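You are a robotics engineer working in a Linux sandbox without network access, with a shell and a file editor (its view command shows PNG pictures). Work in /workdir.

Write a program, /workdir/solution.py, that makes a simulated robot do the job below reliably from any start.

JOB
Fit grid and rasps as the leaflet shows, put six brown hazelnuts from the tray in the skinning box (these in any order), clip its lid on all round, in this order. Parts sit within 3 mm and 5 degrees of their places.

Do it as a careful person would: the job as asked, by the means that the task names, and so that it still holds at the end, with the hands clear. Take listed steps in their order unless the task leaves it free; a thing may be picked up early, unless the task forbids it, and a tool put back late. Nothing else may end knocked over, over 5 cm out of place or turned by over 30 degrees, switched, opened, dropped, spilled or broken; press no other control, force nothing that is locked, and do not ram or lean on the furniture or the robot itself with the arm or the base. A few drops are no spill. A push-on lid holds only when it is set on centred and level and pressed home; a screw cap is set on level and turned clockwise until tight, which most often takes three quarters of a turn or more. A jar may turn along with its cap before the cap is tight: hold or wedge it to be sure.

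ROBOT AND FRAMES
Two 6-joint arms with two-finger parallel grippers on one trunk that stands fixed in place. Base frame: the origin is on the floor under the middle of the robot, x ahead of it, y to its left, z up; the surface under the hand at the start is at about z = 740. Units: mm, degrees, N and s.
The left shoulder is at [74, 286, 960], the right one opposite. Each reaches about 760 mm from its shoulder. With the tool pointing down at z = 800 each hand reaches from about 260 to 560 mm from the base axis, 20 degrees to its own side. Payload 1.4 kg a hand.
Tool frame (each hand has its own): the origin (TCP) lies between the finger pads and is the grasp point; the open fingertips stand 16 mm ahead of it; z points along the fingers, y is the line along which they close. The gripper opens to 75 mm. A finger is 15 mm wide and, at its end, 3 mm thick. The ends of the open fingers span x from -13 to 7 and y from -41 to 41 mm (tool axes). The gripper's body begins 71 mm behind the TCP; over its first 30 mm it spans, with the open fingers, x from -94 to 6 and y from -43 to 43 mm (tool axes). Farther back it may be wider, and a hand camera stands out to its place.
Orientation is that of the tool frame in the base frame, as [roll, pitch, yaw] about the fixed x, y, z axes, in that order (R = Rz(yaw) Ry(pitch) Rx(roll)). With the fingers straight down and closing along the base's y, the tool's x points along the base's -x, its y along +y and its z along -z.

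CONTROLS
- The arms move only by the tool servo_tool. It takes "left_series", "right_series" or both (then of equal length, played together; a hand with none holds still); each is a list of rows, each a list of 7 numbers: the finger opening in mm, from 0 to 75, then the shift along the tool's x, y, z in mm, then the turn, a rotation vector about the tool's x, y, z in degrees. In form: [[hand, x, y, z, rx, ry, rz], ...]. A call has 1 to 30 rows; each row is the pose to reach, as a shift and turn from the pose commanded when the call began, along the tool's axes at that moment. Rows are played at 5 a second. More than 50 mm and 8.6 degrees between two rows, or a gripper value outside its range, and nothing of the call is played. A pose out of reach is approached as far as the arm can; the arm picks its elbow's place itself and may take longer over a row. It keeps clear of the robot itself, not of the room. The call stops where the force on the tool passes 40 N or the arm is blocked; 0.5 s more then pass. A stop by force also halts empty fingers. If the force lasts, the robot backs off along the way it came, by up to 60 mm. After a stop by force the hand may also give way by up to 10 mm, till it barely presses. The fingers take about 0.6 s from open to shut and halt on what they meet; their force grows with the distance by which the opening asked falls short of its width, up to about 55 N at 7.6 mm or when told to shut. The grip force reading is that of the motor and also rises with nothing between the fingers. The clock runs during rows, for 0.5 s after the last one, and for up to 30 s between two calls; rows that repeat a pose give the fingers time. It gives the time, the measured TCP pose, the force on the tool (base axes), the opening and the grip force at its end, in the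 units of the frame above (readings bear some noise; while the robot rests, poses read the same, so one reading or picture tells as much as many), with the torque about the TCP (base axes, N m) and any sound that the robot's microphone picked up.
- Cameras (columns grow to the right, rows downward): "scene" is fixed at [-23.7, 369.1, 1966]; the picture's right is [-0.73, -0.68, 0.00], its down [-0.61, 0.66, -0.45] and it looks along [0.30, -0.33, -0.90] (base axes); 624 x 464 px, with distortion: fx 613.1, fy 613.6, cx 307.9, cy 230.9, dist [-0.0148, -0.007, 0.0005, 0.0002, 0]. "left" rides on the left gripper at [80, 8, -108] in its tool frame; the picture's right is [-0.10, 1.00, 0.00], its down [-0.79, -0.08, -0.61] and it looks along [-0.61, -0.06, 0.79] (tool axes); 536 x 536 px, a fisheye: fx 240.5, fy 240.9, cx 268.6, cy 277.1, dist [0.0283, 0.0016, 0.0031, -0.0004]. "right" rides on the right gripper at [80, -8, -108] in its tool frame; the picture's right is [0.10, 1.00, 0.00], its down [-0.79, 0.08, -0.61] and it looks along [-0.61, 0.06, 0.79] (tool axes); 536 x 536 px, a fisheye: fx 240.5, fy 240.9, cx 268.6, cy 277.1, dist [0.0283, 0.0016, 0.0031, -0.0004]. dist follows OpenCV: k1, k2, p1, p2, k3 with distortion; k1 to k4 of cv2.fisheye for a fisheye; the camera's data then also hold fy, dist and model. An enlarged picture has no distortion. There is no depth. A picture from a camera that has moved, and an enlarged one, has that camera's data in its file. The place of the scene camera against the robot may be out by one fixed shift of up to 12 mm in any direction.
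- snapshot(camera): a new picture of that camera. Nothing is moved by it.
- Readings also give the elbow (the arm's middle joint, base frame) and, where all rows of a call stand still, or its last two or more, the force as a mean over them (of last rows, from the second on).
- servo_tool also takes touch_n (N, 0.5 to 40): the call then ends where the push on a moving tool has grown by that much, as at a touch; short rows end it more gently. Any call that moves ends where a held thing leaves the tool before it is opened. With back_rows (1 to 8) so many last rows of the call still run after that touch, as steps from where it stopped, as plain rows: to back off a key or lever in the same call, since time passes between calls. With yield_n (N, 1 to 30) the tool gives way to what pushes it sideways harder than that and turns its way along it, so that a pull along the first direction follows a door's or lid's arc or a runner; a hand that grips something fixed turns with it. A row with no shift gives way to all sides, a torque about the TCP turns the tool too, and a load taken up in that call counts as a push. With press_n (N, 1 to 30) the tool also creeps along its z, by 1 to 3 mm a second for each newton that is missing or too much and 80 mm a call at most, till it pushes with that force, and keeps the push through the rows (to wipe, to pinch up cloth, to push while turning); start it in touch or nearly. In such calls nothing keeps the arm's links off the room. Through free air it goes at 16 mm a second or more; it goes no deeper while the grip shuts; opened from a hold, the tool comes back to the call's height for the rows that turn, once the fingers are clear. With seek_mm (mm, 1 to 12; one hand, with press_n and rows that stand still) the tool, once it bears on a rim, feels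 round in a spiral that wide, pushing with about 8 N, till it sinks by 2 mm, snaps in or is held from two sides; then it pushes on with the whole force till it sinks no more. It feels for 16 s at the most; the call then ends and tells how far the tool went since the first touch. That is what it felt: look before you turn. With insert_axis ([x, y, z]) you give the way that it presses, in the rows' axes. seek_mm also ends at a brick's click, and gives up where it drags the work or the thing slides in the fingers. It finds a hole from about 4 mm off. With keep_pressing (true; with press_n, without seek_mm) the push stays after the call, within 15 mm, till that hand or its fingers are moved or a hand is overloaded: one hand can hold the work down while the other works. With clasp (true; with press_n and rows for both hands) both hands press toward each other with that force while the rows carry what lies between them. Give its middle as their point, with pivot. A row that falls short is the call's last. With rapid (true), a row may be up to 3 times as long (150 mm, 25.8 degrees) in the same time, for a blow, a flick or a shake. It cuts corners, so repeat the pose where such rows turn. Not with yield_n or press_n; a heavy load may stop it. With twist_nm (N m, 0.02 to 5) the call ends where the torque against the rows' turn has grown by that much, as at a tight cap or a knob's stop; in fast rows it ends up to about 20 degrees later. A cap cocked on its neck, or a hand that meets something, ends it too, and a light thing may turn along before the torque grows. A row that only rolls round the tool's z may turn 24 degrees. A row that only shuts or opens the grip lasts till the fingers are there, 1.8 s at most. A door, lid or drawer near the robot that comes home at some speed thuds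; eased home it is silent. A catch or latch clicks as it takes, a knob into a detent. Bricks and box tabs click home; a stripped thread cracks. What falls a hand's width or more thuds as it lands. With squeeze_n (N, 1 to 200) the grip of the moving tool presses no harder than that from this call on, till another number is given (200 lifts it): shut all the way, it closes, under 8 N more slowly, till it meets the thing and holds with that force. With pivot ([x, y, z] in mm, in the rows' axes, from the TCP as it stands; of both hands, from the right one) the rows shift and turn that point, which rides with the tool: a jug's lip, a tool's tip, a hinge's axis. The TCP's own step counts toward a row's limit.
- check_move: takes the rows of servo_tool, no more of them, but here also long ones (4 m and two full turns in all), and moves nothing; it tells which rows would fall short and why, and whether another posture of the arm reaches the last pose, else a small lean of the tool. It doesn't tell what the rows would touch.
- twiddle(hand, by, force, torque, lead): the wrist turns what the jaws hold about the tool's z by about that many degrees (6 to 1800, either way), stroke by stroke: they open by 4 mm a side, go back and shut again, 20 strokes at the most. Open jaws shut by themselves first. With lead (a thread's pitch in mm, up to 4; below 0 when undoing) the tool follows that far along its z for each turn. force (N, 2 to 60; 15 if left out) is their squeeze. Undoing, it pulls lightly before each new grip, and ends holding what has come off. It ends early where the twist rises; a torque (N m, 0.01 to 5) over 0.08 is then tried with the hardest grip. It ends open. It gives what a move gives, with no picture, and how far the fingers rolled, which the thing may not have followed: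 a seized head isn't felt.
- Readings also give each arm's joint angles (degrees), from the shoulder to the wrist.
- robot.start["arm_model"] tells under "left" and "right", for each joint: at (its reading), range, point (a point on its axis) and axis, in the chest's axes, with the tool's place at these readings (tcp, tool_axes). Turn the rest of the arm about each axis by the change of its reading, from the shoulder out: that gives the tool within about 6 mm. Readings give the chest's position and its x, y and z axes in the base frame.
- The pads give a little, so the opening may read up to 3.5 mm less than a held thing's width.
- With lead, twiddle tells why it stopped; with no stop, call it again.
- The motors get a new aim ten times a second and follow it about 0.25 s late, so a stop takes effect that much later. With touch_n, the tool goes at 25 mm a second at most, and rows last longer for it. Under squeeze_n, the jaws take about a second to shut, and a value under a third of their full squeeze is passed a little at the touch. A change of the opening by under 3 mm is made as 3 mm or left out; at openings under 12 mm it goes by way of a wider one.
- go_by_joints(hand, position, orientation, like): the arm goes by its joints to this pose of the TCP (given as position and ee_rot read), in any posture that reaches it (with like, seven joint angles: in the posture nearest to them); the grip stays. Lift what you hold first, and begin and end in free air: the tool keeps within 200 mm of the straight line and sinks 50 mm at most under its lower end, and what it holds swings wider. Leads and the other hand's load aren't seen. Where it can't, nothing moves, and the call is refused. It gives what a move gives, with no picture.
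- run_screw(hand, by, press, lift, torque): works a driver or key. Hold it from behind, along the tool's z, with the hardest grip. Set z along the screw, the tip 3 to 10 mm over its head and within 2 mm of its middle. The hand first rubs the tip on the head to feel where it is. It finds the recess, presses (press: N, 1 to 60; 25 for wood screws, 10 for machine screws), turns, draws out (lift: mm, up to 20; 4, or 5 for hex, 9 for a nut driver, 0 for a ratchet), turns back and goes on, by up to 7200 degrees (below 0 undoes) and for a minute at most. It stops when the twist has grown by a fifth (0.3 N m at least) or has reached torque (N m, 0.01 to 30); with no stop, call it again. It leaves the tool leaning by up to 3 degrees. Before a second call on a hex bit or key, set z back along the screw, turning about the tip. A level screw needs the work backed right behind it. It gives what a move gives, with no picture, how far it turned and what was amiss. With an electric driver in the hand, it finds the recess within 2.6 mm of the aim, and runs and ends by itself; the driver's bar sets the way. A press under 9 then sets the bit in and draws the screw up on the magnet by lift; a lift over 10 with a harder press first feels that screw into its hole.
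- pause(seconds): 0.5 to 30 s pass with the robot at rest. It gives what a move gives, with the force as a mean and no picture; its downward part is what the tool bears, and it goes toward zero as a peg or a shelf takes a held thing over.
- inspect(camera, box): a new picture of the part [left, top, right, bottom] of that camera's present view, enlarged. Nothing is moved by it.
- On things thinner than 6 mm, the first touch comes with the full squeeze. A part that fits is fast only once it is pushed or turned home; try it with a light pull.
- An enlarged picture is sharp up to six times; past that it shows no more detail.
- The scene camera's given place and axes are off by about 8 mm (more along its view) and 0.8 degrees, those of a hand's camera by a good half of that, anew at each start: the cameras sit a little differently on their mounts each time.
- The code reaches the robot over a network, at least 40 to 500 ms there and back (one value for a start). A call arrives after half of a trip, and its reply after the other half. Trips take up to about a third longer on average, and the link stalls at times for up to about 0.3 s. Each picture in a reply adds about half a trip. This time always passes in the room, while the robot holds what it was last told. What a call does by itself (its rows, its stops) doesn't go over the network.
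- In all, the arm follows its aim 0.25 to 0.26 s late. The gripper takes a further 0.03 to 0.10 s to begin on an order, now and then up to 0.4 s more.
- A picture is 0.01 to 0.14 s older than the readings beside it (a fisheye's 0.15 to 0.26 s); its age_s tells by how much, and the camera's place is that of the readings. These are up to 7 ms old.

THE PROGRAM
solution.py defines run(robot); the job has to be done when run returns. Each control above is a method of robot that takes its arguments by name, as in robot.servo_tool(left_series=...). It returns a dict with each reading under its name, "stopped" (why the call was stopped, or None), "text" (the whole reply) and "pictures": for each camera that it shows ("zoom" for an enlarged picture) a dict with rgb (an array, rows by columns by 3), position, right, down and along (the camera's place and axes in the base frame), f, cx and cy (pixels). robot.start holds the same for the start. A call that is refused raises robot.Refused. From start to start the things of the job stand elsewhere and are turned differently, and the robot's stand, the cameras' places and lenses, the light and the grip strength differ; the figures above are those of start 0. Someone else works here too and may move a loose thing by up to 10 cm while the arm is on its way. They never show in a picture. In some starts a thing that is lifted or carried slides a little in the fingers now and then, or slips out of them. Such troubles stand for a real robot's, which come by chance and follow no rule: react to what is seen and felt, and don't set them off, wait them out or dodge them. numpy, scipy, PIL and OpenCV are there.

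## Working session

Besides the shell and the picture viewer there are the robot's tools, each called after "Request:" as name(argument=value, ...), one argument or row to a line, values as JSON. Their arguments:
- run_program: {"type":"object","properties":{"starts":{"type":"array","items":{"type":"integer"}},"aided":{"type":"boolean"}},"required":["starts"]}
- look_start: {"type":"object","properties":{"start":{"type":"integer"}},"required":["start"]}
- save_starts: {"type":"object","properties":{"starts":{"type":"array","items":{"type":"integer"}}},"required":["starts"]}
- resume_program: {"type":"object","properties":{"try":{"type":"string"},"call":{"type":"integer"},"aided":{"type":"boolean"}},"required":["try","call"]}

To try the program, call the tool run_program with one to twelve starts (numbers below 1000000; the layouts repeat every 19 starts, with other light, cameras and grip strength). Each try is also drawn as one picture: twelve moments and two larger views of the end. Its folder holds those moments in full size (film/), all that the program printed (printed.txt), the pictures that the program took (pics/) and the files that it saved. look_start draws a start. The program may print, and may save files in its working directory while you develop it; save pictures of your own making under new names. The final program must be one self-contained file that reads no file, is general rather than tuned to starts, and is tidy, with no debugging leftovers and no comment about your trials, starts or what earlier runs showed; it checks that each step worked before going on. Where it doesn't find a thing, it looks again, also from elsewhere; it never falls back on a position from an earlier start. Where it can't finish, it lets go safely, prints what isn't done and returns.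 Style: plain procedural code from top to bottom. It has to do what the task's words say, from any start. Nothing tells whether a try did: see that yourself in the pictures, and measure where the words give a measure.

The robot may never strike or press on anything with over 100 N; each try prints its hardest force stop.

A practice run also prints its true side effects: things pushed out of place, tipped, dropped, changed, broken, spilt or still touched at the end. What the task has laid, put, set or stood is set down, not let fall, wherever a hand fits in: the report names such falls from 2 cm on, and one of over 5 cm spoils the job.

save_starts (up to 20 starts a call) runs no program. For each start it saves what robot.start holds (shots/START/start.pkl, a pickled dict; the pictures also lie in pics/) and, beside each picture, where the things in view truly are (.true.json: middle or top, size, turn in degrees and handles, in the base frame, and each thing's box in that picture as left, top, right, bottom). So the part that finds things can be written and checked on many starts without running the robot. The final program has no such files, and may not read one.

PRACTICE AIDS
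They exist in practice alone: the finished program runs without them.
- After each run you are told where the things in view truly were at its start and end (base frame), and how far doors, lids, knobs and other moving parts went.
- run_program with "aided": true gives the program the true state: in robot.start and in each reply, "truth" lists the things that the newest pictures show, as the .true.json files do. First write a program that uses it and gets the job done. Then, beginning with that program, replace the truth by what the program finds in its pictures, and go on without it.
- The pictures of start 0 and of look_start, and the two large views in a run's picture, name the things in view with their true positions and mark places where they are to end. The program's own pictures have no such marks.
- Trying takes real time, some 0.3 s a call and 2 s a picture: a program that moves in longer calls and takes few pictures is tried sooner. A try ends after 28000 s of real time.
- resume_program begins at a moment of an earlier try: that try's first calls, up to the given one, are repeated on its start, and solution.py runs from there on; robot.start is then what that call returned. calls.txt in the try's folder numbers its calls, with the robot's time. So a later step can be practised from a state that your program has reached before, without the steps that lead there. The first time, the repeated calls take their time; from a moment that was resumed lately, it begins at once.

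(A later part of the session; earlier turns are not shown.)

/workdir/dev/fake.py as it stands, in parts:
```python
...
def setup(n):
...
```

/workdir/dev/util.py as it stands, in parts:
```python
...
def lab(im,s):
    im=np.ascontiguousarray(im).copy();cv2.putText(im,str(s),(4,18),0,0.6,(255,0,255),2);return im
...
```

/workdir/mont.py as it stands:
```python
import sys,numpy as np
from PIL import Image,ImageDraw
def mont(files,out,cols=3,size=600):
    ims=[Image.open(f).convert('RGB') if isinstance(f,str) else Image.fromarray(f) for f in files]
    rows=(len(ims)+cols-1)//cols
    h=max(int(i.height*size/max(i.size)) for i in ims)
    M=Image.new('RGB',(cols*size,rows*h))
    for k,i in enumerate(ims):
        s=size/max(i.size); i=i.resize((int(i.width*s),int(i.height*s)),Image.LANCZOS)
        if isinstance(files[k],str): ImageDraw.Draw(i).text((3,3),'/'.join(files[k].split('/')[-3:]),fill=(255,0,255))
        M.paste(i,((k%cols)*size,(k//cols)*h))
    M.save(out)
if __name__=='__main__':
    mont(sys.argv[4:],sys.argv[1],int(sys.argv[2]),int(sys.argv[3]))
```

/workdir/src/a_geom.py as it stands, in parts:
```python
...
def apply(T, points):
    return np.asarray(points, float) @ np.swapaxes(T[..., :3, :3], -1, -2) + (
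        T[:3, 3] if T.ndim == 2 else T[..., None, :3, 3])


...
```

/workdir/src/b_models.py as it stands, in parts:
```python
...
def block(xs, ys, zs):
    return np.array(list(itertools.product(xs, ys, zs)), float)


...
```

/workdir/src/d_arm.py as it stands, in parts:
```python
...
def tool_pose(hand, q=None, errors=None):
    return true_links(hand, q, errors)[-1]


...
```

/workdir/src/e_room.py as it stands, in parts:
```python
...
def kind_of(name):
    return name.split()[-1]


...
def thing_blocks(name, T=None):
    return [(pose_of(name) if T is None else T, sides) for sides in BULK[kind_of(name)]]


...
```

```bash
cd /workdir && cat src/i_steps.py
```

```text
# ------------------------------------------------------------------ ways to hold the parts

GRID_SEATS = shift(z=4) @ spin(Z, np.array([0, 180]))
RASP_SEATS = spin(Z, np.array([0, 180])) @ shift(-70, 0, 4)
LID_SEATS = shift(z=65) @ spin(Z, np.array([0, 180]))


def pinch(yaw, tilt, depth):
    """Tool poses that pinch the origin from above with the fingertips that far beyond it."""
    return spin(Z, yaw) @ spin(Y, -tilt) @ DOWN @ shift(-1, 0, depth - 16)


def grips(poses, cost, width, opening, slack):
    """A family of grips: the width held, the opening to come with, and how much wider to open when letting go."""
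    return dict(poses=poses, cost=cost, width=width, opening=opening, slack=slack)


def post_grips():
    yaw, tilt = combinations(range(0, 360, 15), (0, 10, 20, 30, 40, 48))
    return [grips(shift(z=39) @ pinch(yaw, tilt, 10), (tilt / 40) ** 2, 13, 34, 12)]


def handle_grips():
    yaw, tilt = combinations((0, 180), range(-30, 46, 5))
    return [grips(shift(z=25) @ pinch(yaw, tilt, 8), (tilt / 30) ** 2, 14, 38, 20),
            grips(shift(z=24) @ pinch(yaw + 90, tilt, 7), 2 + (tilt / 30) ** 2, 60, 75, 14)]


def rasp_grips():
    along, yaw, tilt = combinations((-25, -16, 16, 25), (-90, 90), range(-30, 46, 10))
    plate = grips(shift(0, along, 50) @ pinch(yaw, tilt, 6), (tilt / 35) ** 2 + abs(along) / 30, 4, 26, 5)
    yaw, tilt = combinations((0, 180), range(-130, 131, 10))
    fin = grips(shift(14, 0, 45) @ pinch(yaw, tilt, 6), 0.5 + abs(tilt) / 50, 4, 26, 14)
    along, yaw, tilt = combinations((-25, 25), (0, 180), range(-40, 41, 10))
    edges = grips(shift(0, along, 28) @ spin(Y, -90) @ pinch(yaw + 90, tilt, 3), 4 + (tilt / 35) ** 2, 56, 75, 18)
    for family in plate, fin:
        free = distance_to(apply(family["poses"], hand_points(12)), thing_blocks("rasp", np.eye(4)))
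        family.update(poses=family["poses"][free > 2], cost=family["cost"][free > 2])
    return [plate, fin, edges]


def grip_cost(hand, family, T, blocks, cost=0.0, opening=None):
    """Cost of each grip on a thing at pose T, with the way in along the fingers and the way up."""
    poses = T @ family["poses"]
    for near in (poses @ shift(z=-50), shift(z=60) @ poses):
        cost = cost + np.where(joint_room(joints_for(hand, near)) > 0, 0, np.inf)
    return awkwardness(hand, poses, opening or family["opening"], blocks, cost)


def seat_costs(hand, name, family, seats):
    return np.array([grip_cost(hand, family, pose_of("box") @ seat, obstacles(name), 0.0, family["width"])
                     for seat in seats])


def best_grip(name, families, later):
    """The hand, family and grip that suit a thing best where it lies, counting the cost of what comes later."""
    choices = []
    for hand, family in itertools.product(SIDE, families):
        cost = grip_cost(hand, family, pose_of(name), obstacles(name), family["cost"] + later(hand, family))
        choices.append((cost.min(), hand, family, family["poses"][cost.argmin()]))
    cost, *choice = min(choices, key=lambda choice: choice[0])
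    require(np.isfinite(cost), f"no hand can get at the {name}")
    return choice


# ------------------------------------------------------------------ taking, carrying and seating

def take(name, hand, family, grip):
    """Closes in on a thing, looking twice on the way, and shuts the fingers on it."""
    arms[hand]["opening"] = family["opening"]
    travel(hand, pose_of(name) @ grip @ shift(z=-50))
    require(find_again(hand, name), f"the {name} isn't where it was")
    settle(hand, pose_of(name) @ grip @ shift(z=-24), 1.2)
    require(find_again(hand, name), f"the {name} isn't where it was")
    settle(hand, pose_of(name) @ grip, 1.5)
    set_fingers(hand, 0, squeeze_n=200)
    require(abs(arms[hand]["gap"] + 0.7 - family["width"]) < 2.6 + family["width"] / 20, f"the {name} was missed")
    arms[hand].update(width=arms[hand]["gap"], slack=family["slack"])


def lift(name, hand, height):
    believe(name, pose_of(name), np.full(6, 0.3), hand)
    loosen(name, (1, 1, 1, 2, 2, 2), tool_pose(hand))
    move_off(hand, shift(z=height) @ tool_pose(hand))
    watch(hand, name)


def watch(hand, name, *others):
    """Measures how a thing sits in the fingers, and other things in the same picture."""
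    require(arms[hand]["gap"] > arms[hand]["width"] / 2, f"the {name} has slipped out")
    picture = picture_of(hand, name, *others)
    for spread in (0.3, 3.0, 7.0):
        loosen(name, spread * np.array([1, 0.3, 1, 0.5, 2, 0.5]), tool_pose(hand) @ shift(z=8))
        if measure(picture, name):
            return all([track(picture, other) for other in others])
    raise RuntimeError(f"the {name} isn't seen in the fingers")


def carrying(hand, name, T):
    """The tool pose that brings a held thing to pose T."""
    return T @ inv(pose_of(name)) @ tool_pose(hand)


def let_go(hand):
    arms[hand]["trim"] = 0.0
    slide(hand, tool_pose(hand))
    set_fingers(hand, min(75.0, arms[hand]["gap"] + arms[hand]["slack"]))
    for name in held_by(hand):
        believe(name, pose_of(name), (1, 1, 1, 1, 1, 1), "box")
    move_off(hand, tool_pose(hand) @ shift(z=-50))


def present_grip(hand, name):
    return grips((inv(pose_of(name)) @ tool_pose(hand))[None], 0.0, arms[hand]["gap"], arms[hand]["gap"], 0)


def lower_into_box(hand, name, seat, heights):
    """Lowers a held part onto its seat, lining it up anew at each height; where it catches, it tries beside."""
    def goal(height):
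        return carrying(hand, name, pose_of("box") @ shift(*nudges[0], height) @ seat)

    nudges = [(0, 0), (0, 0), (1.2, 0), (-1.2, 0), (0, 1.2), (0, -1.2), (2.4, 0), (-2.4, 0)]
    park(OTHER[hand])
    travel(hand, goal(heights[0] + 18))
    require(watch(hand, name, "box"), "the box isn't where it was")
    slide(hand, goal(heights[0]))
    for above, below in zip(heights, [*heights[1:], -1]):
        while True:
            watch(hand, name, "box")
            settle(hand, goal(above))
            slide(hand, goal(below), 4)
            if lag(hand)[2] < (3.5 if below > 0 else 4.5):
                break
            nudges.pop(0)
            require(nudges, f"the {name} doesn't go in")
            move_off(hand, goal(above + 3))


def is_seated(name, seats):
    steps = step_of(inv(pose_of("box") @ seats @ shift(z=25)) @ pose_of(name) @ shift(z=25))
    return np.any((norm(steps[:, :3], axis=1) < 3) & (norm(steps[:, 3:], axis=1) < 4.5))


def fit_grid():
    hand, *grip = best_grip("grid", post_grips(), lambda h, family: seat_costs(h, "grid", family, GRID_SEATS).min(0))
    park(OTHER[hand])
    take("grid", hand, *grip)
    lift("grid", hand, 20)
    seat = GRID_SEATS[seat_costs(hand, "grid", present_grip(hand, "grid"), GRID_SEATS).argmin()]
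    lower_into_box(hand, "grid", seat, (71, 62, 48))
    let_go(hand)
    find_again(hand, "box", "grid")
    require(is_seated("grid", GRID_SEATS), "the grid isn't seated")


def free_slots(name):
    return np.array([seat for seat in RASP_SEATS
                     if not any(is_seated(other, seat[None]) for other in RASPS if other != name and other in things)])


def hand_over(giver, name, seats):
    """Passes a rasp to the other hand, which takes it so that it can put it on one of the seats."""
    taker, held = OTHER[giver], present_grip(giver, name)["poses"][0]
    spots = shift(*combinations((360, 420), (-60, 0, 60), (TABLE + 150, TABLE + 190)))
    places = (spots[:, None] @ step_pose(np.c_[np.zeros((150, 3)), Rotation.random(150, 0).as_rotvec(degrees=True)])
              ).reshape(-1, 4, 4)
    costs = awkwardness(giver, places @ held, 75, obstacles(name),
                        np.where(joint_room(joints_for(giver, places @ held @ shift(z=-50))) > 3, 0, np.inf))
    families = [dict(family, cost=family["cost"] + seat_costs(taker, name, family, seats).min(0))
                for family in rasp_grips()[:2]]
    choices = []
    for k, family in itertools.product(np.flatnonzero(np.isfinite(costs)), families):
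        poses = places[k] @ family["poses"]
        room = np.minimum(*(joint_room(joints_for(taker, poses @ shift(z=back))) for back in (0, -50)))
        cost = (costs[k] + family["cost"] + np.where(room > 3, 20 / (abs(room) + 4), np.inf)
                + 3 * poses[:, :3, 2] @ (places[k] @ held)[:3, 2])
        choices += [(cost[j], k, family, family["poses"][j]) for j in np.argsort(cost)[:3] if np.isfinite(cost[j])]
    for _, k, family, grip in sorted(choices, key=lambda choice: choice[0])[:400]:
        blocks = obstacles(name) + arm_blocks(giver, joints_for(giver, places[k] @ held))
        way_in = joints_for(taker, places[k] @ grip @ shift(z=np.array([0, -25, -50])))
        if clearance(taker, way_in, family["opening"], blocks).min() > 8:
            park(taker)
            travel(giver, places[k] @ held)
            watch(giver, name)
            take(name, taker, family, grip)
            believe(name, pose_of(name), (2, 2, 2, 2, 2, 2), taker)
            let_go(giver)
            park(giver)
            watch(taker, name)
            return taker
    raise RuntimeError(f"the {name} can't be passed to the other hand")


def fit_rasp(name):
    seats = free_slots(name)
    hand, *grip = best_grip(name, rasp_grips(),
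                            lambda h, family: np.minimum(seat_costs(h, name, family, seats).min(0), 15))
    park(OTHER[hand])
    take(name, hand, *grip)
    lift(name, hand, 45)
    if not np.isfinite(seat_costs(hand, name, present_grip(hand, name), seats)).any():
        hand = hand_over(hand, name, seats)
    seat = seats[seat_costs(hand, name, present_grip(hand, name), seats).argmin()]
    lower_into_box(hand, name, seat, (71, 62, 46))
    press_down(hand, tool_pose(hand), 8)
    let_go(hand)
    find_again(hand, "box", name)
    require(is_seated(name, seats), f"the {name} isn't seated")


# ------------------------------------------------------------------ sliding the box within reach

def in_box():
    return ["box"] + held_by("box")


def box_places():
    """Poses to which the box can slide in a straight move, without touching a thing or leaving the table."""
    start = pose_of("box")
    x, y, yaw = combinations(range(-200, 41, 20), range(-120, 121, 20), range(-120, 121, 15))
    foot = block_skin((-88, 88), (-58, 58), (8, 9), 20)
    places = shift(x, y) @ start @ spin(Z, yaw)
    corners = apply(places, block((-65, 65), (-35, 35), (0,)))[..., :2]
    keep = (corners @ state["table"][:, :2].T + state["table"][:, 2]).max((1, 2)) < 0
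    blocks = obstacles(*in_box())[2:]
    least = distance_to(apply(start, foot), blocks)
    for part in np.linspace(1, 0.125, 8):
        way = shift(part * x[keep], part * y[keep]) @ start @ spin(Z, part * yaw[keep])
        keep[keep] = distance_to(apply(way, foot), blocks) > min(10, least - 1)
    return places[keep], np.c_[x, y, yaw][keep]


def slide_box(handle, families, rate):
    """Slides the box, held by the grid's post or the lid's handle, to the place that rates best."""
    places, moves = box_places()
    costs = rate(places) + norm(moves / (150, 150, 90), axis=1) + moves.any(1)
    start, blocks = pose_of("box"), obstacles(*in_box())
    for k in np.argsort(costs)[:25]:
        if not moves[k].any():
            return

        def later(hand, family):
            return grip_cost(hand, family, places[k] @ inv(start) @ pose_of(handle),
                             blocks + thing_blocks("box", places[k]))

        try:
            hand, *grip = best_grip(handle, families, later)
        except RuntimeError:
            continue
        park(OTHER[hand])
        take(handle, hand, *grip)
        x, y, yaw = np.linspace(0, moves[k], 2 + int(norm(moves[k] / (8, 8, 4))))[1:].T
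        arms[hand]["trim"] = 0.0
        follow(hand, shift(x, y, -1) @ carrying(hand, "box", pose_of("box") @ spin(Z, yaw)))
        believe("box", upright(places[k]), (5, 5, 0.1, 0.1, 0.1, 3))
        let_go(hand)
        require(find_again(hand, handle, "box"), "the box isn't where it was slid")
        return
    raise RuntimeError("the box can't be slid within reach")


def upright(T, height=TABLE):
    return shift(*T[:2, 3], height) @ spin(Z, yaw_of(T))


def bring_box_near():
    def rate(places):
        far = sum(np.maximum(norm((places - FOOT[hand])[:, :2, 3], axis=1) - 470, 0) ** 2 for hand in SIDE)
        return far / 40 ** 2 + (wrap(yaw_of(places) - 90, 180) / 35) ** 2

    slide_box("grid", post_grips(), rate)


# ------------------------------------------------------------------ the lid and its clips

def fit_lid():
    hand, *grip = best_grip("lid", handle_grips(), lambda h, family: seat_costs(h, "lid", family, LID_SEATS).min(0))
    park(OTHER[hand])
    take("lid", hand, *grip)
    lift("lid", hand, 20)
    seat = LID_SEATS[seat_costs(hand, "lid", present_grip(hand, "lid"), LID_SEATS).argmin()]
    lower_into_box(hand, "lid", seat, (10,))
    T = tool_pose(hand)
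    state["sounds"].clear()
    for force in (12, 18, 24, 30):
        if press_down(hand, T, force) is False or state["sounds"]:
            break
    press_down(hand, T, 0)
    let_go(hand)
    find_again(hand, "lid")
    require(is_seated("lid", LID_SEATS), "the lid isn't seated")


def folding(angle, side, tilt):
    """Tool pose on a hinge, and opening, with one fingertip on the lid and the other on the clip at that angle."""
    rest = np.array([-38.0, 0.0, 4.0])
    span = np.stack([16 * cos(angle) + 1.2 * sin(angle), 0 * angle, 1.2 * cos(angle) - 16 * sin(angle)], -1) - rest
    opening = norm(span, axis=-1)
    return (shift(*rest) @ spin(Y, -angle_of(span[..., 0], span[..., 2])) @ shift(opening / 2)
            @ pinch(90 * side, tilt, 0) @ shift(-4 * np.sign(tilt))), opening


FOLDS = combinations((1, -1), (-15, 0, 15, 30, 40))


def fold_room(hand, hinges):
    """How far from its joints' limits an arm stays in each of the ways to fold clips on these hinges."""
    return np.min([joint_room(joints_for(hand, shift(z=up) @ hinges[..., None, :, :] @ folding(angle, *FOLDS)[0]))
                   for angle, up in ((-10, 40), (90, 40), (90, -25))], 0)


def fold_clip(k, hand, side, tilt):
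    park(OTHER[hand])
    angles = np.array([-10, -10, -10, 5, 20, 35, 50, 60, 70, 80, 88, 95, 95, 95])
    forces = np.r_[4, 8, np.linspace(11, 15, len(angles) - 2)]
    poses, openings = folding(angles, side, tilt)
    arms[hand]["opening"] = openings[0]
    travel(hand, shift(z=35) @ pose_of("lid") @ HINGES[k][0] @ poses[0])
    require(find_again(hand, "lid"), "the lid isn't where it was")
    poses = pose_of("lid") @ HINGES[k][0] @ poses
    slide(hand, poses[0], 8)
    path = [pushing(hand, T, -force * UP) for T, force in zip(poses, forces)]
    play(hand, path, openings, squeeze_n=200)
    arms[hand]["opening"] += 10
    move_off(hand, shift(z=40) @ poses[-1])
    things["lid"]["clips"][k] = 90
    things["lid"]["model"] = lid_model(things["lid"]["clips"])
    find_again(hand, "lid")


def clip_lid():
    def rate(places):
        lids = places @ inv(pose_of("box")) @ pose_of("lid")
        rooms = [np.max([fold_room(hand, lids @ HINGES[k][0]).max(1) for hand in SIDE], 0) for k in flat]
        return sum(np.where(room > 4, 40 / (abs(room) + 2), 20) for room in rooms)

    things["lid"].setdefault("clips", [0, 0, 0, 0])
    for _ in range(12):
        flat = [k for k in range(4) if things["lid"]["clips"][k] < 85]
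        if not flat:
            return
        choices = []
        for k, hand in itertools.product(flat, SIDE):
            hinge = pose_of("lid") @ HINGES[k][0]
            cost = np.where(fold_room(hand, hinge) > 1, (FOLDS[1] / 30) ** 2, np.inf)
            cost = awkwardness(hand, hinge @ folding(90, *FOLDS)[0], 50, obstacles(*in_box()), cost)
            choices.append((cost.min(), k, hand, FOLDS[0][cost.argmin()], FOLDS[1][cost.argmin()]))
        if np.isfinite(min(choices)[0]):
            fold_clip(*min(choices)[1:])
        else:
            slide_box("lid", handle_grips(), rate)
    raise RuntimeError("a clip doesn't close")
```

```bash
cd /workdir && cat dev/hooks.py dev/x1.py dev/fake.py dev/util.py
```

```text
# ================================================================== development hooks
import pickle, time
np.set_printoptions(precision=1, suppress=True, linewidth=170)
DEV = dict(n=0, calls=0, truth={}, pic=None, fits=[])
TRUE_NAME = {"box": "skinning box", "grid": "grid", "lid": "skinning box lid", "rasp": "rasp plate", "rack": "plate rack", "tray": "tray", "nut": "brown hazelnut"}


class Spy:
    def __init__(self, robot):
        self.robot, self.start, self.Refused = robot, robot.start, robot.Refused
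        if len(robot.start["pictures"]) < 3:
            self.start = dict(robot.start, pictures={c: self.snapshot(camera=c)["pictures"][c] for c in ("scene", "left", "right")})
        self.note(robot.start)

    def note(self, r):
        if r.get("truth"):
            DEV["last"] = r["truth"]
            for t in r["truth"]:
                DEV["truth"][t["name"]] = t
        DEV["t"] = r.get("t", DEV.get("t"))

    def __getattr__(self, name):
        def call(**kw):
            r = getattr(self.robot, name)(**kw)
            DEV["calls"] += 1
            self.note(r)
            if name == "servo_tool":
                DEV["reply"] = r
                extra = [l for l in r["text"].splitlines() if not l.startswith(("left_", "right_", "chest", "t:", "stops so far", "stopped in", "left joints allow", "right joints allow"))]
                if r["stopped"] or extra:
                    print("   !", DEV["calls"], r["stopped"], "|".join(extra)[:300])
            return r
        return call


def flush_picture():
    p = DEV["pic"]
    if p is not None:
        im = p["rgb"].copy()
        for f in DEV["fits"]:
            if "edges" in f:
                e = f["edges"]
                for u, a, ok in zip(e["pixel"], e["along"], f["found"]):
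                    cv2.line(im, tuple(((u - .5 * a) * 16).astype(int)), tuple(((u + .5 * a) * 16).astype(int)), (0, 0, 255) if ok else (255, 0, 0), 1, cv2.LINE_AA, 4)
        cv2.imwrite(f"o{DEV['n']:03d}.jpg", im[:, :, ::-1])
    DEV.update(pic=None, fits=[])


def dump_state():
    return dict(calls=DEV["calls"], state={k: v for k, v in state.items() if k not in ("robot", "views")}, things={k: {a: b for a, b in v.items() if a != "model"} for k, v in things.items()},
                arms={h: {k: v for k, v in a.items() if k != "lens"} for h, a in arms.items()})


_take_picture, _refine, _measure, _begin = take_picture, refine, measure, begin


def begin(robot):
    _begin(Spy(robot))


def take_picture(hand, *a, **k):
    flush_picture()
    p = _take_picture(hand, *a, **k)
    DEV.update(pic=p, n=DEV["calls"])
    pickle.dump(dict(dump_state(), pic={k: v for k, v in p.items() if k != "float"}, truth=DEV.get("last")), open(f"log{DEV['n']:03d}.pkl", "wb"))
    return p


def refine(*a, **k):
    f = _refine(*a, **k)
    DEV.setdefault("tries", []).append(f)
    return f


def measure(picture, name, *a, **k):
    DEV["tries"] = []
    before = inv(camera_pose(picture["hand"])) @ pose_of(name)
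    ok = _measure(picture, name, *a, **k)
    f = max(DEV["tries"], key=lambda f: (("surprise" in f), f["share"]))
    DEV["fits"].append(f)
    d = step_of(inv(before) @ inv(camera_pose(picture["hand"])) @ pose_of(name))
    print(f"   {DEV['n']} {picture['hand'][0]} {name}: {'ok' if ok else 'NO'} {f['share']:.2f}/{f['count']} s{f.get('surprise', -1):.0f}", d)
    return ok


def scene_picture(tag, around=None, radius=170):
    p = state["robot"].start["pictures"]["scene"]
    c = apply(inv(picture_pose(p)), pose_of("box")[:3, 3] + 50 * UP if around is None else around)
    u, w = project(p, c), p["f"] * radius / c[2]
    u = np.clip(u, w, np.array(p["rgb"].shape[1::-1]) - w)
    r = state["robot"].inspect(camera="scene", box=[int(v) for v in (*(u - w), *(u + w))])
    cv2.imwrite(f"s{DEV['calls']:03d}_{tag}.jpg", r["pictures"]["zoom"]["rgb"][:, :, ::-1])
    return r


def tell(*names):
    for t in DEV.get("last") or []:
        if any(n in t["name"] for n in names) and "inside" not in t["name"]:
            print("   truth", t["name"], *[t[k] for k in ("centre", "yaw", "tilt", "now") if k in t])


def checkpoint(tag):
    print("== checkpoint", tag, "call", DEV["calls"], "t", DEV["t"])
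    pickle.dump(dump_state(), open(f"ck_{DEV['calls']:03d}.pkl", "wb"))


def restore(robot, data):
    DEV["calls"] = data.get("calls", 88)
    begin(robot)
    state.update(data["state"])
    things.update(data["things"])
    for h in SIDE:
        arms[h].update(data["arms"][h])


_play = play
MOVES = []


def play(h, path, *a, **k):
    before = (arms[h]["aim"].copy(), arms[h]["q"].copy())
    r = _play(h, path, *a, **k)
    MOVES.append(dict(h=h, call=DEV["calls"], before=before, path=np.array(path), q=arms[h]["q"], F=arms[h]["force"], M=DEV["reply"][h + "_wrist_torque"], ok=r, gap=arms[h]["gap"]))
    pickle.dump(MOVES, open("moves.pkl", "wb"))
    return r


def brief(*names):
    print("   T", *[f'{t["name"].replace("skinning ", "").replace("box ", "")} {[int(c) for c in t["centre"]] if "now" not in t else ""} {t.get("yaw", "")} {t.get("now", t.get("tilt"))};' for t in DEV.get("last") or [] if any(n in t["name"] for n in names) and "inside" not in t["name"]])


def truth_start():
    k = 0
    for t in DEV["last"]:
        for name, true in TRUE_NAME.items():
            if t["name"] == true and name != "nut":
                T = shift(*t["centre"][:2], t["foot_top_z"][0]) @ spin(Z, t["yaw"])
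                if name == "rasp":
                    name, T, k = RASPS[k], T @ spin(Z, 180) @ shift(-10), k + 1
                believe(name, T, (1, 1, .2, .1, .1, .7))
    state["leaflet"] = shift(pose_of("box")[0, 3] + 125, 0, TABLE)


def view(hand, name, height=110, turn=0):
    tilt, yaw, roll, h = combinations(np.arange(-10, 50, 10), np.arange(-180, 180, 15), (-20, 0, 20), (height, height + 30))
    P = shift(*pose_of(name)[:2, 3], TABLE + 35) @ spin(Z, yaw) @ spin(Y, -tilt) @ spin(X, roll) @ DOWN @ shift(-30, 0, -h)
    c = awkwardness(hand, P, 75, obstacles(hand), (joints_for(hand, P)[:, 5] - turn) ** 2 / 900 + h / 30)
    travel(hand, P[c.argmin()])
    return look(hand, name)


def post_grasps():
    yaw, tilt = combinations(np.arange(0, 360, 10), (0, 10, 20, 30, 40))
    return shift(z=41) @ spin(Z, yaw) @ spin(Y, -tilt) @ DOWN @ shift(z=-4)


def grasp(hand, name, G, gap):
    arms[hand]["opening"] = gap
    travel(hand, shift(z=70) @ pose_of(name) @ G)
    look(hand, name)
    slide(hand, shift(z=30) @ pose_of(name) @ G)
    look(hand, name)
    slide(hand, pose_of(name) @ G, 8)
    print("at grasp", step_of(inv(pose_of(name) @ G) @ tool_pose(hand)))
    set_fingers(hand, 0)
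    print("gap", arms[hand]["gap"], DEV["reply"][hand + "_grip_force"])
    believe(name, pose_of(name), (1.5, 1.5, 1, 2, 2, 2), hand)


def hand_for(hand, name, T):
    return T @ inv(pose_of(name)) @ tool_pose(hand)


def report(tag, hand, name, goal):
    print(tag, step_of(inv(goal) @ pose_of(name)), "lag", (tool_pose(hand) - aimed_pose(hand))[:3, 3], "F", arms[hand]["force"])


def run(robot):
    begin(robot)
    truth_start()
    for h in SIDE:
        print(find_camera(h))
    for h in ("right", "left"):
        travel(h, shift(z=0) @ tool_pose(h, (40 * SIDE[h], 0, 105, 65, 0, 0)))
    for h in ("right", "left"):
        for name, turn in (("grid", 0), ("box", -60), ("box", 60), ("grid", 30)):
            view(h, name, turn=turn)
            if name == "grid":
                find_camera(h)
                arms[h]["opening"] = 16
        if h == "right":
            park(h)
    h = "left"
    G = post_grasps()
    best = []
    for flip in (0, 180):
        c = awkwardness(h, pose_of("grid") @ G, 30, obstacles(h, ["grid"]))
        c = awkwardness(h, pose_of("box") @ shift(z=4) @ spin(Z, flip) @ G, 24, obstacles(h, ["grid"]), c)
        best.append((c.min(), flip, c.argmin()))
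    _, flip, k = min(best)
    print(best, tilt_of(G[k] @ DOWN))
    grasp(h, "grid", G[k], 32)
    slide(h, shift(z=30) @ aimed_pose(h))
    look(h, "grid")
    slide(h, shift(z=60) @ aimed_pose(h))
    goal = lambda z: pose_of("box") @ shift(z=z) @ spin(Z, flip)
    travel(h, hand_for(h, "grid", goal(95)))
    look(h, "grid", "box")
    for z in (76, 76, 66, 56, 45, 25, 10, 4, 2):
        slide(h, hand_for(h, "grid", goal(z)), 4)
        look(h, "grid", "box")
        report(f"z{z}", h, "grid", goal(z))
    tell("grid", "box")
    checkpoint("grid in")
    set_fingers(h, 24)
    believe("grid", goal(4), (1, 1, .3, .2, .2, 1), "box")
    slide(h, shift(z=80) @ aimed_pose(h))
    look(h, "box", "grid")
    tell("grid", "box")
    view(h, "lid")
    yaw, tilt = combinations((0, 180), np.arange(-30, 46, 5))
    G = shift(z=24) @ spin(Z, yaw) @ spin(Y, -tilt) @ DOWN @ shift(z=-7)
    best = []
    for flip in (0, 180):
        c = awkwardness(h, pose_of("lid") @ G, 34, obstacles(h, ["lid"]), (tilt / 20) ** 2)
        c = awkwardness(h, goal(64) @ G, 30, obstacles(h, ["lid"]), c)
        best.append((c.min(), flip, c.argmin()))
    _, flip, k = min(best)
    print(best, tilt[k])
    grasp(h, "lid", G[k], 36)
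    slide(h, shift(z=30) @ aimed_pose(h))
    look(h, "lid")
    slide(h, shift(z=60) @ aimed_pose(h))
    travel(h, hand_for(h, "lid", goal(95)))
    checkpoint("lid above")
    for z in (76, 70, 66, 63, 60, 57):
        slide(h, hand_for(h, "lid", goal(z)), 3)
        look(h, "lid")
        report(f"z{z}", h, "lid", goal(z))
        tell("lid")
    scene_picture("lid")
    checkpoint("lid held")
    set_fingers(h, 36)
    believe("lid", goal(64), (1, 1, 1.5, .5, .5, 1), "box")
    slide(h, shift(z=80) @ aimed_pose(h))
    look(h, "lid")
    tell("box")
    slide(h, shift(z=10) @ aimed_pose(h))
    checkpoint("lid on")
    flush_picture()
"""Kinematic dry run of the planner on the saved layouts: no physics, perfect vision."""
from util import *
import json,time,traceback
s=load_src();np.set_printoptions(precision=1,suppress=True,linewidth=190)
from scipy.spatial.transform import Rotation as Rot
TN={"skinning box":"box","grid":"grid","skinning box lid":"lid","rasp plate":"rasp","plate rack":"rack","tray":"tray"}
def layout(n):
    out=[]
    for f in glob.glob(f'../shots/{n}/pics/*.true.json'):
        J=json.load(open(f));J=J if isinstance(J,list) else J.get('things')
        for t in J:
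            if t['name'] in TN and not any(o['centre']==t['centre'] for o in out): out.append(t)
    return out
class Fake:
    Refused=ValueError
    def __init__(r,n): r.start=pickle.load(open(f'../shots/{n}/start.pkl','rb'));r.now=dict(r.start);r.rows=0;r.calls=0;r.width=0
    def servo_tool(r,**k):
        for h in s.SIDE:
            if h+'_series' in k:
                rows=np.array(k[h+'_series']);P=s.step_pose(np.vstack([np.zeros(6),rows[:,1:]]));d=s.step_of(s.inv(P[:-1])@P[1:])
                assert len(rows)<=30 and s.norm(d[:,:3],axis=1).max()<50 and s.norm(d[:,3:],axis=1).max()<8.6 and 0<=rows[:,0].min() and rows[:,0].max()<=75,d
                T=s.arms[h]['read']@P[-1];r.rows+=len(rows);r.calls+=1
                r.now.update({h+'_position':T[:3,3],h+'_ee_rot':Rot.from_matrix(T[:3,:3]).as_euler('xyz',degrees=True),h+'_finger_gap':rows[-1,0] or (r.now[h+'_finger_gap'] if s.arms[h]['opening']==0 else r.width)})
        return dict(r.now,stopped=None,text='heard: snap')
s.take_picture=lambda h,*a,**k:dict(hand=h);s.measure=lambda *a,**k:True
_take=s.take
def take(name,hand,family,grip):
    s.state['robot'].width=family['width']-.5;G=s.pose_of(name)@grip
    print(f"{name[:6]}:{hand[0]}w{family['width']}s{family['slack']}t{s.tilt_of(G@s.DOWN):.0f}",end=' ');_take(name,hand,family,grip)
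s.take=take
def setup(n):
    s.begin(Fake(n));k=0
    for t in layout(n):
        name=TN[t['name']];T=s.shift(*t['centre'][:2],t['foot_top_z'][0])@s.spin(2,t['yaw'])
        if name=='rasp':
            name=s.RASPS[k];k+=1;T=T@s.spin(2,180)@s.shift(-10)
            if t['centre'][2]<760: T=s.shift(*t['centre'])@s.spin(2,t['yaw']+180)@s.spin(1,-90 if n==18 else 56)@s.shift(-10,0,-28);T[2,3]+=740-s.apply(T,s.MODELS['rasp']['corners'])[:,2].min()
        s.believe(name,T,np.ones(6))
    P=np.vstack([s.apply(s.pose_of(k),s.thing_points(k)) for k in s.things])
    s.state.update(leaflet=s.shift(P[:,0].max()+10,0,740),table=s.ConvexHull(P[:,:2]).equations)
if __name__=='__main__':
  for n in map(int,sys.argv[1:]):
    setup(n);t0=time.time();print(n,end=' ')
    for f,a in ((s.fit_grid,()),(s.bring_box_near,()),(s.fit_rasp,s.RASPS[:1]),(s.fit_rasp,s.RASPS[1:]),(s.fit_lid,()),(s.clip_lid,())):
        try: f(*a)
        except RuntimeError as e:
            print('**',f.__name__,e,[x.name for x in traceback.extract_tb(e.__traceback__)][2:-1],end=' ')
            for h in s.SIDE:
                for k in s.held_by(h): del s.things[k]
        if f in (s.bring_box_near,s.clip_lid): print('box',s.pose_of('box')[:2,3].round(),round(s.yaw_of(s.pose_of('box'))),end=' ')
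    print('| calls',s.state['robot'].calls,'rows',s.state['robot'].rows,'cpu %.0f'%(time.time()-t0),flush=True)
import pickle,glob,sys,numpy as np,cv2
sys.path.insert(0,'/workdir')
from mont import mont
def logs(run): return [dict(pickle.load(open(f,'rb')),i=int(f[-7:-4]),run=run) for f in sorted(glob.glob(f'/workdir/runs/{run}/log*.pkl'))]
def lab(im,s):
    im=np.ascontiguousarray(im).copy();cv2.putText(im,str(s),(4,18),0,0.6,(255,0,255),2);return im
def ruler(o,x0,y0,k,step=5):
    o=np.ascontiguousarray(o)
    for x in range(int(np.ceil(x0)),int(x0+o.shape[1]/k)):
        u=int(round((x-x0)*k));cv2.line(o,(u,0),(u,12 if x%step==0 else 5),(255,0,0),1)
        if x%step==0 and (k>8 or x%10==0): cv2.putText(o,str(x),(u-10,26),0,0.4,(255,0,0),1)
    for y in range(int(np.ceil(y0)),int(y0+o.shape[0]/k)):
        u=int(round((y-y0)*k));cv2.line(o,(0,u),(12 if y%step==0 else 5,u),(255,0,0),1)
        if y%step==0 and (k>8 or y%10==0): cv2.putText(o,str(y),(14,u+4),0,0.4,(255,0,0),1)
    for x in range(int(np.ceil(x0/step))*step,int(x0+o.shape[1]/k),step):
        for y in range(int(np.ceil(y0/step))*step,int(y0+o.shape[0]/k),step):
            cv2.circle(o,(int(round((x-x0)*k)),int(round((y-y0)*k))),1,(255,0,0),-1)
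    return o
def rect(p,O,ex,ey,x0,y0,w,h,k,T=None):
    from base import proj
    xs,ys=np.meshgrid(x0+np.arange(int(w*k))/k,y0+np.arange(int(h*k))/k)
    X=np.array(O)+xs.reshape(-1,1)*ex+ys.reshape(-1,1)*ey
    uv=proj(p,X,T).astype(np.float32).reshape(*xs.shape,2)
    return ruler(cv2.remap(p['rgb'],uv[...,0],uv[...,1],cv2.INTER_CUBIC),x0,y0,k)
def tru(L,name):
    out=[]
    for l in L:
        for t in l['truth']:
            if t['name']==name and not any(np.linalg.norm(np.subtract(t['centre'],o['centre']))<5 for o in out): out.append(t)
    return out
def load_src(names=None):
    import types
    m=types.ModuleType('sol')
    for f in sorted(glob.glob('/workdir/src/*.py')):
        exec(compile(open(f).read(),f,'exec'),m.__dict__)
    return m
def draw_fit(s,p,fits,k=1.5):
    im=cv2.resize(p['rgb'],None,fx=k,fy=k,interpolation=cv2.INTER_CUBIC)
    for f in fits:
        if 'edges' not in f: continue
        e=f['edges']
        for u,a,ok,o in zip(e['pixel'],e['along'],f['found'],e['outline']):
            A=((u-.6*a+.5)*k-.5)*16;B=((u+.6*a+.5)*k-.5)*16
            cv2.line(im,tuple(A.astype(int)),tuple(B.astype(int)),((0,160,0) if o else (0,0,255)) if ok else (255,0,0),1,cv2.LINE_AA,4)
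    return im
```

View /workdir/start0/pics/000_scene.png

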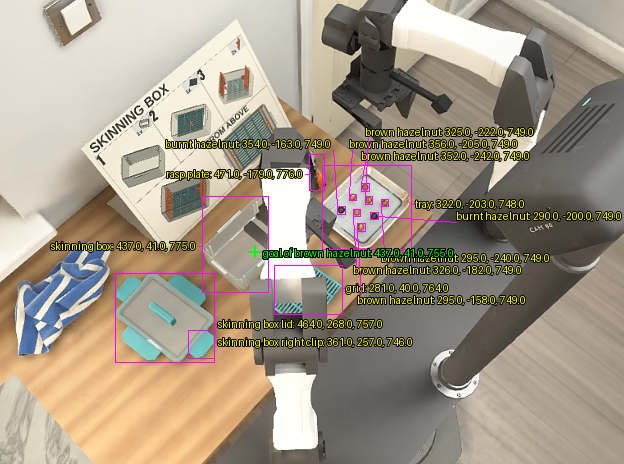

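View /workdir/start0/pics/000_left.png

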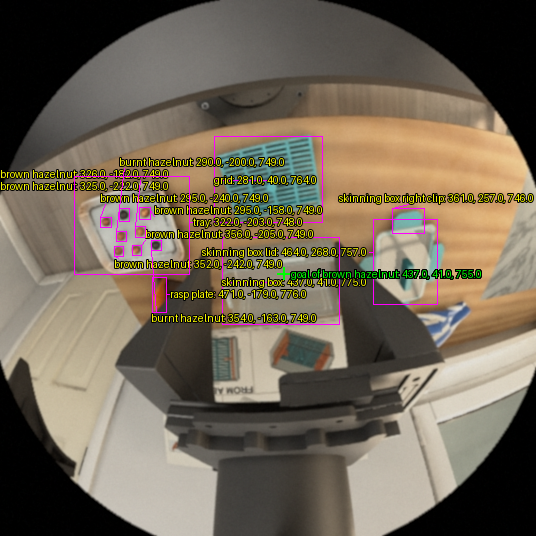

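```bash
cd /workdir && ls shots/0 shots/0/pics runs v | head -120; cat shots/0/pics/*scene.true.json | head -c 4000; cat mont.py; cat dev/x2.py
```

```text
runs:
002_start12
003_start12
004_start3
004_start5
004_start9
005_start17
005_start2
005_start9
006_start0
006_start13
007_start0
008_start0
009_start0
010_start0
011_start0
012_start0

shots/0:
pics
start.pkl

shots/0/pics:
000_left.json
000_left.png
000_left.true.json
000_right.json
000_right.png
000_right.true.json
000_scene.json
000_scene.png
000_scene.true.json

v:
a.png
b.png
box.png
c.png
d.png
grid.png
lid.png
m0.png
m12.png
m18.png
m6.png
rasp.png
{"time_s": 0.0, "things": [{"name": "skinning box", "centre": [437.0, 41.0, 775.0], "size": [181.0, 121.0, 70.0], "yaw": -90.0, "tilt": 0, "foot_top_z": [740.0, 810.0], "box": [202, 196, 268, 292]}, {"name": "grid", "centre": [281.0, 40.0, 764.0], "size": [126.0, 101.0, 48.0], "yaw": -85.0, "tilt": 0, "foot_top_z": [740.0, 788.0], "box": [274, 265, 342, 314]}, {"name": "rasp plate", "centre": [491.0, -122.0, 776.0], "size": [24.0, 102.0, 56.0], "yaw": -110.0, "tilt": 0, "foot_top_z": [748.0, 804.0]}, {"name": "rasp plate", "centre": [471.0, -179.0, 776.0], "size": [24.0, 102.0, 56.0], "yaw": -110.0, "tilt": 0, "foot_top_z": [748.0, 804.0], "box": [309, 154, 324, 190]}, {"name": "brown hazelnut", "centre": [352.0, -242.0, 749.0], "size": [17.0, 16.0, 16.0], "yaw": 151.0, "tilt": 26, "foot_top_z": [738.0, 760.0], "box": [361, 183, 369, 191]}, {"name": "skinning box inside", "top": [437.0, 41.0, 755.0], "size": [136.0, 104.0], "yaw": -90.0}, {"name": "brown hazelnut", "centre": [295.0, -240.0, 749.0], "size": [17.0, 16.0, 16.0], "yaw": 16.0, "tilt": 26, "foot_top_z": [737.0, 760.0], "box": [381, 199, 388, 206]}, {"name": "brown hazelnut", "centre": [356.0, -205.0, 749.0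], "size": [17.0, 16.0, 16.0], "yaw": -100.0, "tilt": 26, "foot_top_z": [738.0, 760.0], "box": [349, 194, 356, 200]}, {"name": "brown hazelnut", "centre": [325.0, -222.0, 749.0], "size": [17.0, 16.0, 16.0], "yaw": 127.0, "tilt": 26, "foot_top_z": [738.0, 760.0], "box": [365, 196, 372, 204]}, {"name": "brown hazelnut", "centre": [326.0, -182.0, 749.0], "size": [17.0, 16.0, 16.0], "yaw": -63.0, "tilt": 26, "foot_top_z": [738.0, 760.0], "box": [353, 209, 360, 216]}, {"name": "brown hazelnut", "centre": [295.0, -158.0, 749.0], "size": [17.0, 16.0, 16.0], "yaw": 124.0, "tilt": 26, "foot_top_z": [738.0, 760.0], "box": [357, 223, 365, 231]}, {"name": "skinning box lid", "centre": [464.0, 268.0, 757.0], "size": [179.0, 119.0, 34.0], "yaw": -174.0, "tilt": 0, "foot_top_z": [740.0, 774.0], "box": [115, 273, 214, 362]}, {"name": "burnt hazelnut", "centre": [290.0, -200.0, 749.0], "size": [17.0, 16.0, 16.0], "yaw": 179.0, "tilt": 26, "foot_top_z": [737.0, 760.0], "box": [370, 212, 378, 219]}, {"name": "tray", "centre": [322.0, -203.0, 748.0], "size": [180.0, 150.0, 16.0], "yaw": -90.0, "tilt": 0, "foot_top_z": [740.0, 756.0], "box": [322, 165, 411, 249]}, {"name": "burnt hazelnut", "centre": [354.0, -163.0, 749.0], "size": [17.0, 16.0, 16.0], "yaw": -116.0, "tilt": 26, "foot_top_z": [738.0, 760.0], "box": [337, 206, 345, 214]}, {"name": "skinning box right clip", "centre": [361.0, 257.0, 746.0], "handles": [[351.0, 256.0, 746.0]], "moves": "turns", "axis": [0.1, -0.99, 0.0], "pivot": [372.0, 258.0, 746.0], "now": 0.0, "shut_open": [0.0, 90.0], "box": [188, 330, 214, 358]}]}import sys,numpy as np
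from PIL import Image,ImageDraw
def mont(files,out,cols=3,size=600):
    ims=[Image.open(f).convert('RGB') if isinstance(f,str) else Image.fromarray(f) for f in files]
    rows=(len(ims)+cols-1)//cols
    h=max(int(i.height*size/max(i.size)) for i in ims)
    M=Image.new('RGB',(cols*size,rows*h))
    for k,i in enumerate(ims):
        s=size/max(i.size); i=i.resize((int(i.width*s),int(i.height*s)),Image.LANCZOS)
        if isinstance(files[k],str): ImageDraw.Draw(i).text((3,3),'/'.join(files[k].split('/')[-3:]),fill=(255,0,255))
        M.paste(i,((k%cols)*size,(k//cols)*h))
    M.save(out)
if __name__=='__main__':
    mont(sys.argv[4:],sys.argv[1],int(sys.argv[2]),int(sys.argv[3]))


def fold_poses(angle, side, tilt, inset=40, reach=17, squeeze=0):
    inner = np.array([-inset, 0, 4.])
    d = apply(spin(Y, angle), [(reach, 0, 1.2)])[..., 0, :] - inner
    gap = norm(d, axis=-1)
    T = shift(*inner) @ spin(Y, -angle_of(d[..., 0], d[..., 2])) @ shift(gap / 2) @ spin(Z, 90 * side) @ spin(Y, -tilt) @ DOWN @ shift(-4, 0, -16)
    return T, gap - squeeze


def run(robot):
    restore(robot, CK)
    angles = [0, 0, 0, 0]
    DEV["calls"] = 87
    h = "left"
    T = tool_pose(h)
    for f in (10, 20, 32, 0):
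        play(h, np.linspace(arms[h]["aim"], pushing(h, T, -f * UP), 5)[1:])
        take_picture(h)
        print(f, (tool_pose(h) - T)[:3, 3], arms[h]["force"], [t["centre"][2] for t in DEV["last"] if "now" in t or "lid" in t["name"]])
    set_fingers(h, 36)
    believe("lid", pose_of("lid"), (1, 1, 1.5, .5, .5, 1), "box")
    slide(h, shift(z=60) @ aimed_pose(h))
    for h, key in (("left", lambda H: H[1, 3]), ("right", lambda H: -H[1, 3]), ("left", lambda H: -H[0, 3])):
        k = max(range(4), key=lambda k: key(pose_of("lid") @ HINGES[k][0]))
        hinge = lambda: pose_of("lid") @ HINGES[k][0]
        park(OTHER[h])
        side, tilt = combinations((1, -1), np.arange(0, 41, 10))
        c = 0
        for a in (0, 90):
            c = awkwardness(h, hinge() @ fold_poses(a, side, tilt)[0], 55, obstacles(h, ["lid"]), c)
        side, tilt = side[c.argmin()], tilt[c.argmin()]
        print("flap", k, h, side, tilt, c)
        T, arms[h]["opening"] = fold_poses(-10, side, tilt)
        travel(h, shift(z=30) @ hinge() @ T)
        look(h, "lid")
        slide(h, hinge() @ T, 6)
        for a, f, sq in [(-10, 8, 0), (45, 15, 0), (70, 18, 0), (90, 18, 2), (90, 30, 6), (90, 0, -6)]:
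            T, gap = fold_poses(a, side, tilt, squeeze=sq)
            play(h, np.linspace(arms[h]["aim"], pushing(h, hinge() @ T, -f * UP), 5)[1:], np.linspace(arms[h]["opening"], gap, 5)[1:])
            g = arms[h]["gap"]
            print(a, f, sq, "gap", round(gap, 1), g, DEV["reply"][h + "_grip_force"], "tips", *apply(inv(hinge()) @ tool_pose(h), [(4, g / 2, 16), (4, -g / 2, 16)]), "F", arms[h]["force"], end=" ")
            take_picture(h, apply(hinge(), block((-60, 40), (-50, 50), (-30, 20))))
            print([(t.get("now"), t["centre"][2]) for t in DEV["last"] if "now" in t and norm(t["centre"] - hinge()[:3, 3]) < 30])
        slide(h, shift(z=60) @ aimed_pose(h))
        angles[k] = 90
        things["lid"]["model"] = lid_model(angles)
        look(h, "lid")
        brief("box")
    checkpoint("three")
    flush_picture()
```

```bash
cd /workdir/dev && cat > lay.py <<'E'
from fake import *
import matplotlib
E
python3 -c "import matplotlib" ; cat > lay.py <<'E'
from fake import *
ims=[]
for n in range(19):
    setup(n);im=np.full((330,520,3),255,np.uint8)
    f=lambda p:np.c_[260-p[:,1]/2,(800-p[:,0])/2].astype(np.int32)
    for k in s.things:
        for T,sd in s.thing_blocks(k):
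            cv2.polylines(im,[cv2.convexHull(f(s.apply(T,s.block(*sd))))],True,{'box':(0,0,0),'grid':(0,160,160),'lid':(0,120,0),'rasp':(255,100,0),'rack':(100,50,0),'tray':(0,0,255)}[s.kind_of(k)],1)
    for h in s.SIDE: cv2.circle(im,tuple(f(s.tool_pose(h)[None,:3,3])[0]),3,(255,0,255),-1)
    for x in (200,400,600): im[(800-x)//2,::4]=128
    ims.append(lab(im,n))
mont(ims,'../v/a.png',4,480)
E
python3 lay.py; cd ..; python3 - <<'E'
import pickle,numpy as np
from mont import mont
S=[pickle.load(open(f'shots/{n}/start.pkl','rb')) for n in range(19)]
for n,s in enumerate(S): print(n,s['left_position'],s['left_ee_rot'],s['right_position'],s['right_ee_rot'],np.round(s['pictures']['scene']['position']))
mont([s['pictures']['scene']['rgb'] for s in S],'v/b.png',4,500)
E
```

```text
0 [270.5, 34.3, 974.7] [-179.6, 0.0, 179.9] [316.6, -237.2, 1024.3] [179.6, 0.3, -180.0] [ -24.  369. 1966.]
1 [263.8, 68.1, 974.3] [-179.8, -0.1, 179.9] [324.9, -224.7, 1015.8] [-179.9, 0.1, 179.9] [  66.  692. 1402.]
2 [317.3, 101.9, 975.2] [-179.8, -0.1, 179.9] [327.7, -220.5, 999.0] [179.9, 0.0, 179.8] [  73.  725. 1413.]
3 [264.7, 67.1, 974.4] [-179.6, 0.1, -180.0] [283.8, -174.7, 1027.5] [179.7, -0.1, -180.0] [ 277. -744. 1425.]
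4 [292.8, 411.1, 972.4] [179.3, -0.2, 179.9] [218.3, -504.6, 1006.3] [-179.2, 0.0, -179.9] [ 283. -656. 1576.]
5 [292.8, 414.8, 971.0] [179.4, 0.1, -179.9] [319.3, -231.6, 973.8] [179.7, -0.1, -180.0] [ 262.  166. 1747.]
6 [270.9, 26.6, 974.1] [179.4, -0.3, 179.8] [273.4, -283.1, 1004.3] [179.8, -0.5, 179.9] [-271.  865. 1493.]
7 [273.0, -8.6, 975.5] [-179.9, 0.1, 179.9] [306.7, -310.1, 975.0] [179.7, 0.0, -179.7] [  22.  400. 2012.]
8 [269.5, -44.0, 976.0] [-180.0, 0.2, 179.8] [301.9, -367.6, 1002.9] [179.7, -0.4, -179.8] [  67. -188. 1688.]
9 [274.4, -1.6, 969.9] [179.9, -0.1, 179.9] [265.3, -292.3, 1012.7] [179.8, 0.0, 179.9] [ 181.  717. 1104.]
10 [295.7, 154.2, 975.0] [-179.8, 0.0, -180.0] [264.0, -69.7, 975.0] [179.8, 0.0, -179.9] [ -27.  703. 1415.]
11 [304.8, 134.5, 975.2] [-179.8, -0.1, 179.9] [318.2, -100.1, 974.6] [179.8, -0.1, 180.0] [ 260.  814. 1409.]
12 [297.1, 405.9, 973.2] [179.2, 0.0, -179.9] [326.3, -222.2, 975.1] [179.7, 0.0, 179.9] [ 137. -676. 1409.]
13 [271.2, 34.2, 974.4] [-180.0, 0.2, 179.9] [307.5, -247.7, 974.2] [179.8, 0.1, 179.9] [-509. 1648. 2021.]
14 [307.8, 127.2, 1006.0] [-179.7, -0.1, 179.9] [303.6, -140.7, 975.4] [179.8, 0.2, -179.8] [ 138.  628. 1560.]
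15 [294.2, 157.8, 1001.8] [-179.8, -0.1, -179.9] [304.5, -134.8, 1002.7] [179.8, -0.1, -180.0] [ -76.  980. 1644.]
16 [320.3, 98.2, 975.1] [-179.8, 0.5, -180.0] [343.8, -194.8, 974.7] [-179.9, 0.1, -180.0] [ 124.  791. 1388.]
17 [268.9, 49.7, 1007.7] [-179.9, 0.3, 179.9] [316.0, -234.7, 973.8] [179.9, -0.5, 179.9] [ 165.  726. 1322.]
18 [300.5, 396.4, 971.5] [179.4, 0.0, -179.9] [315.9, -236.7, 1021.5] [179.8, 0.0, 179.9] [ -68. -955. 1585.]Traceback (most recent call last):
  File "<string>", line 1, in <module>
    import matplotlib
ModuleNotFoundError: No module named 'matplotlib'
```

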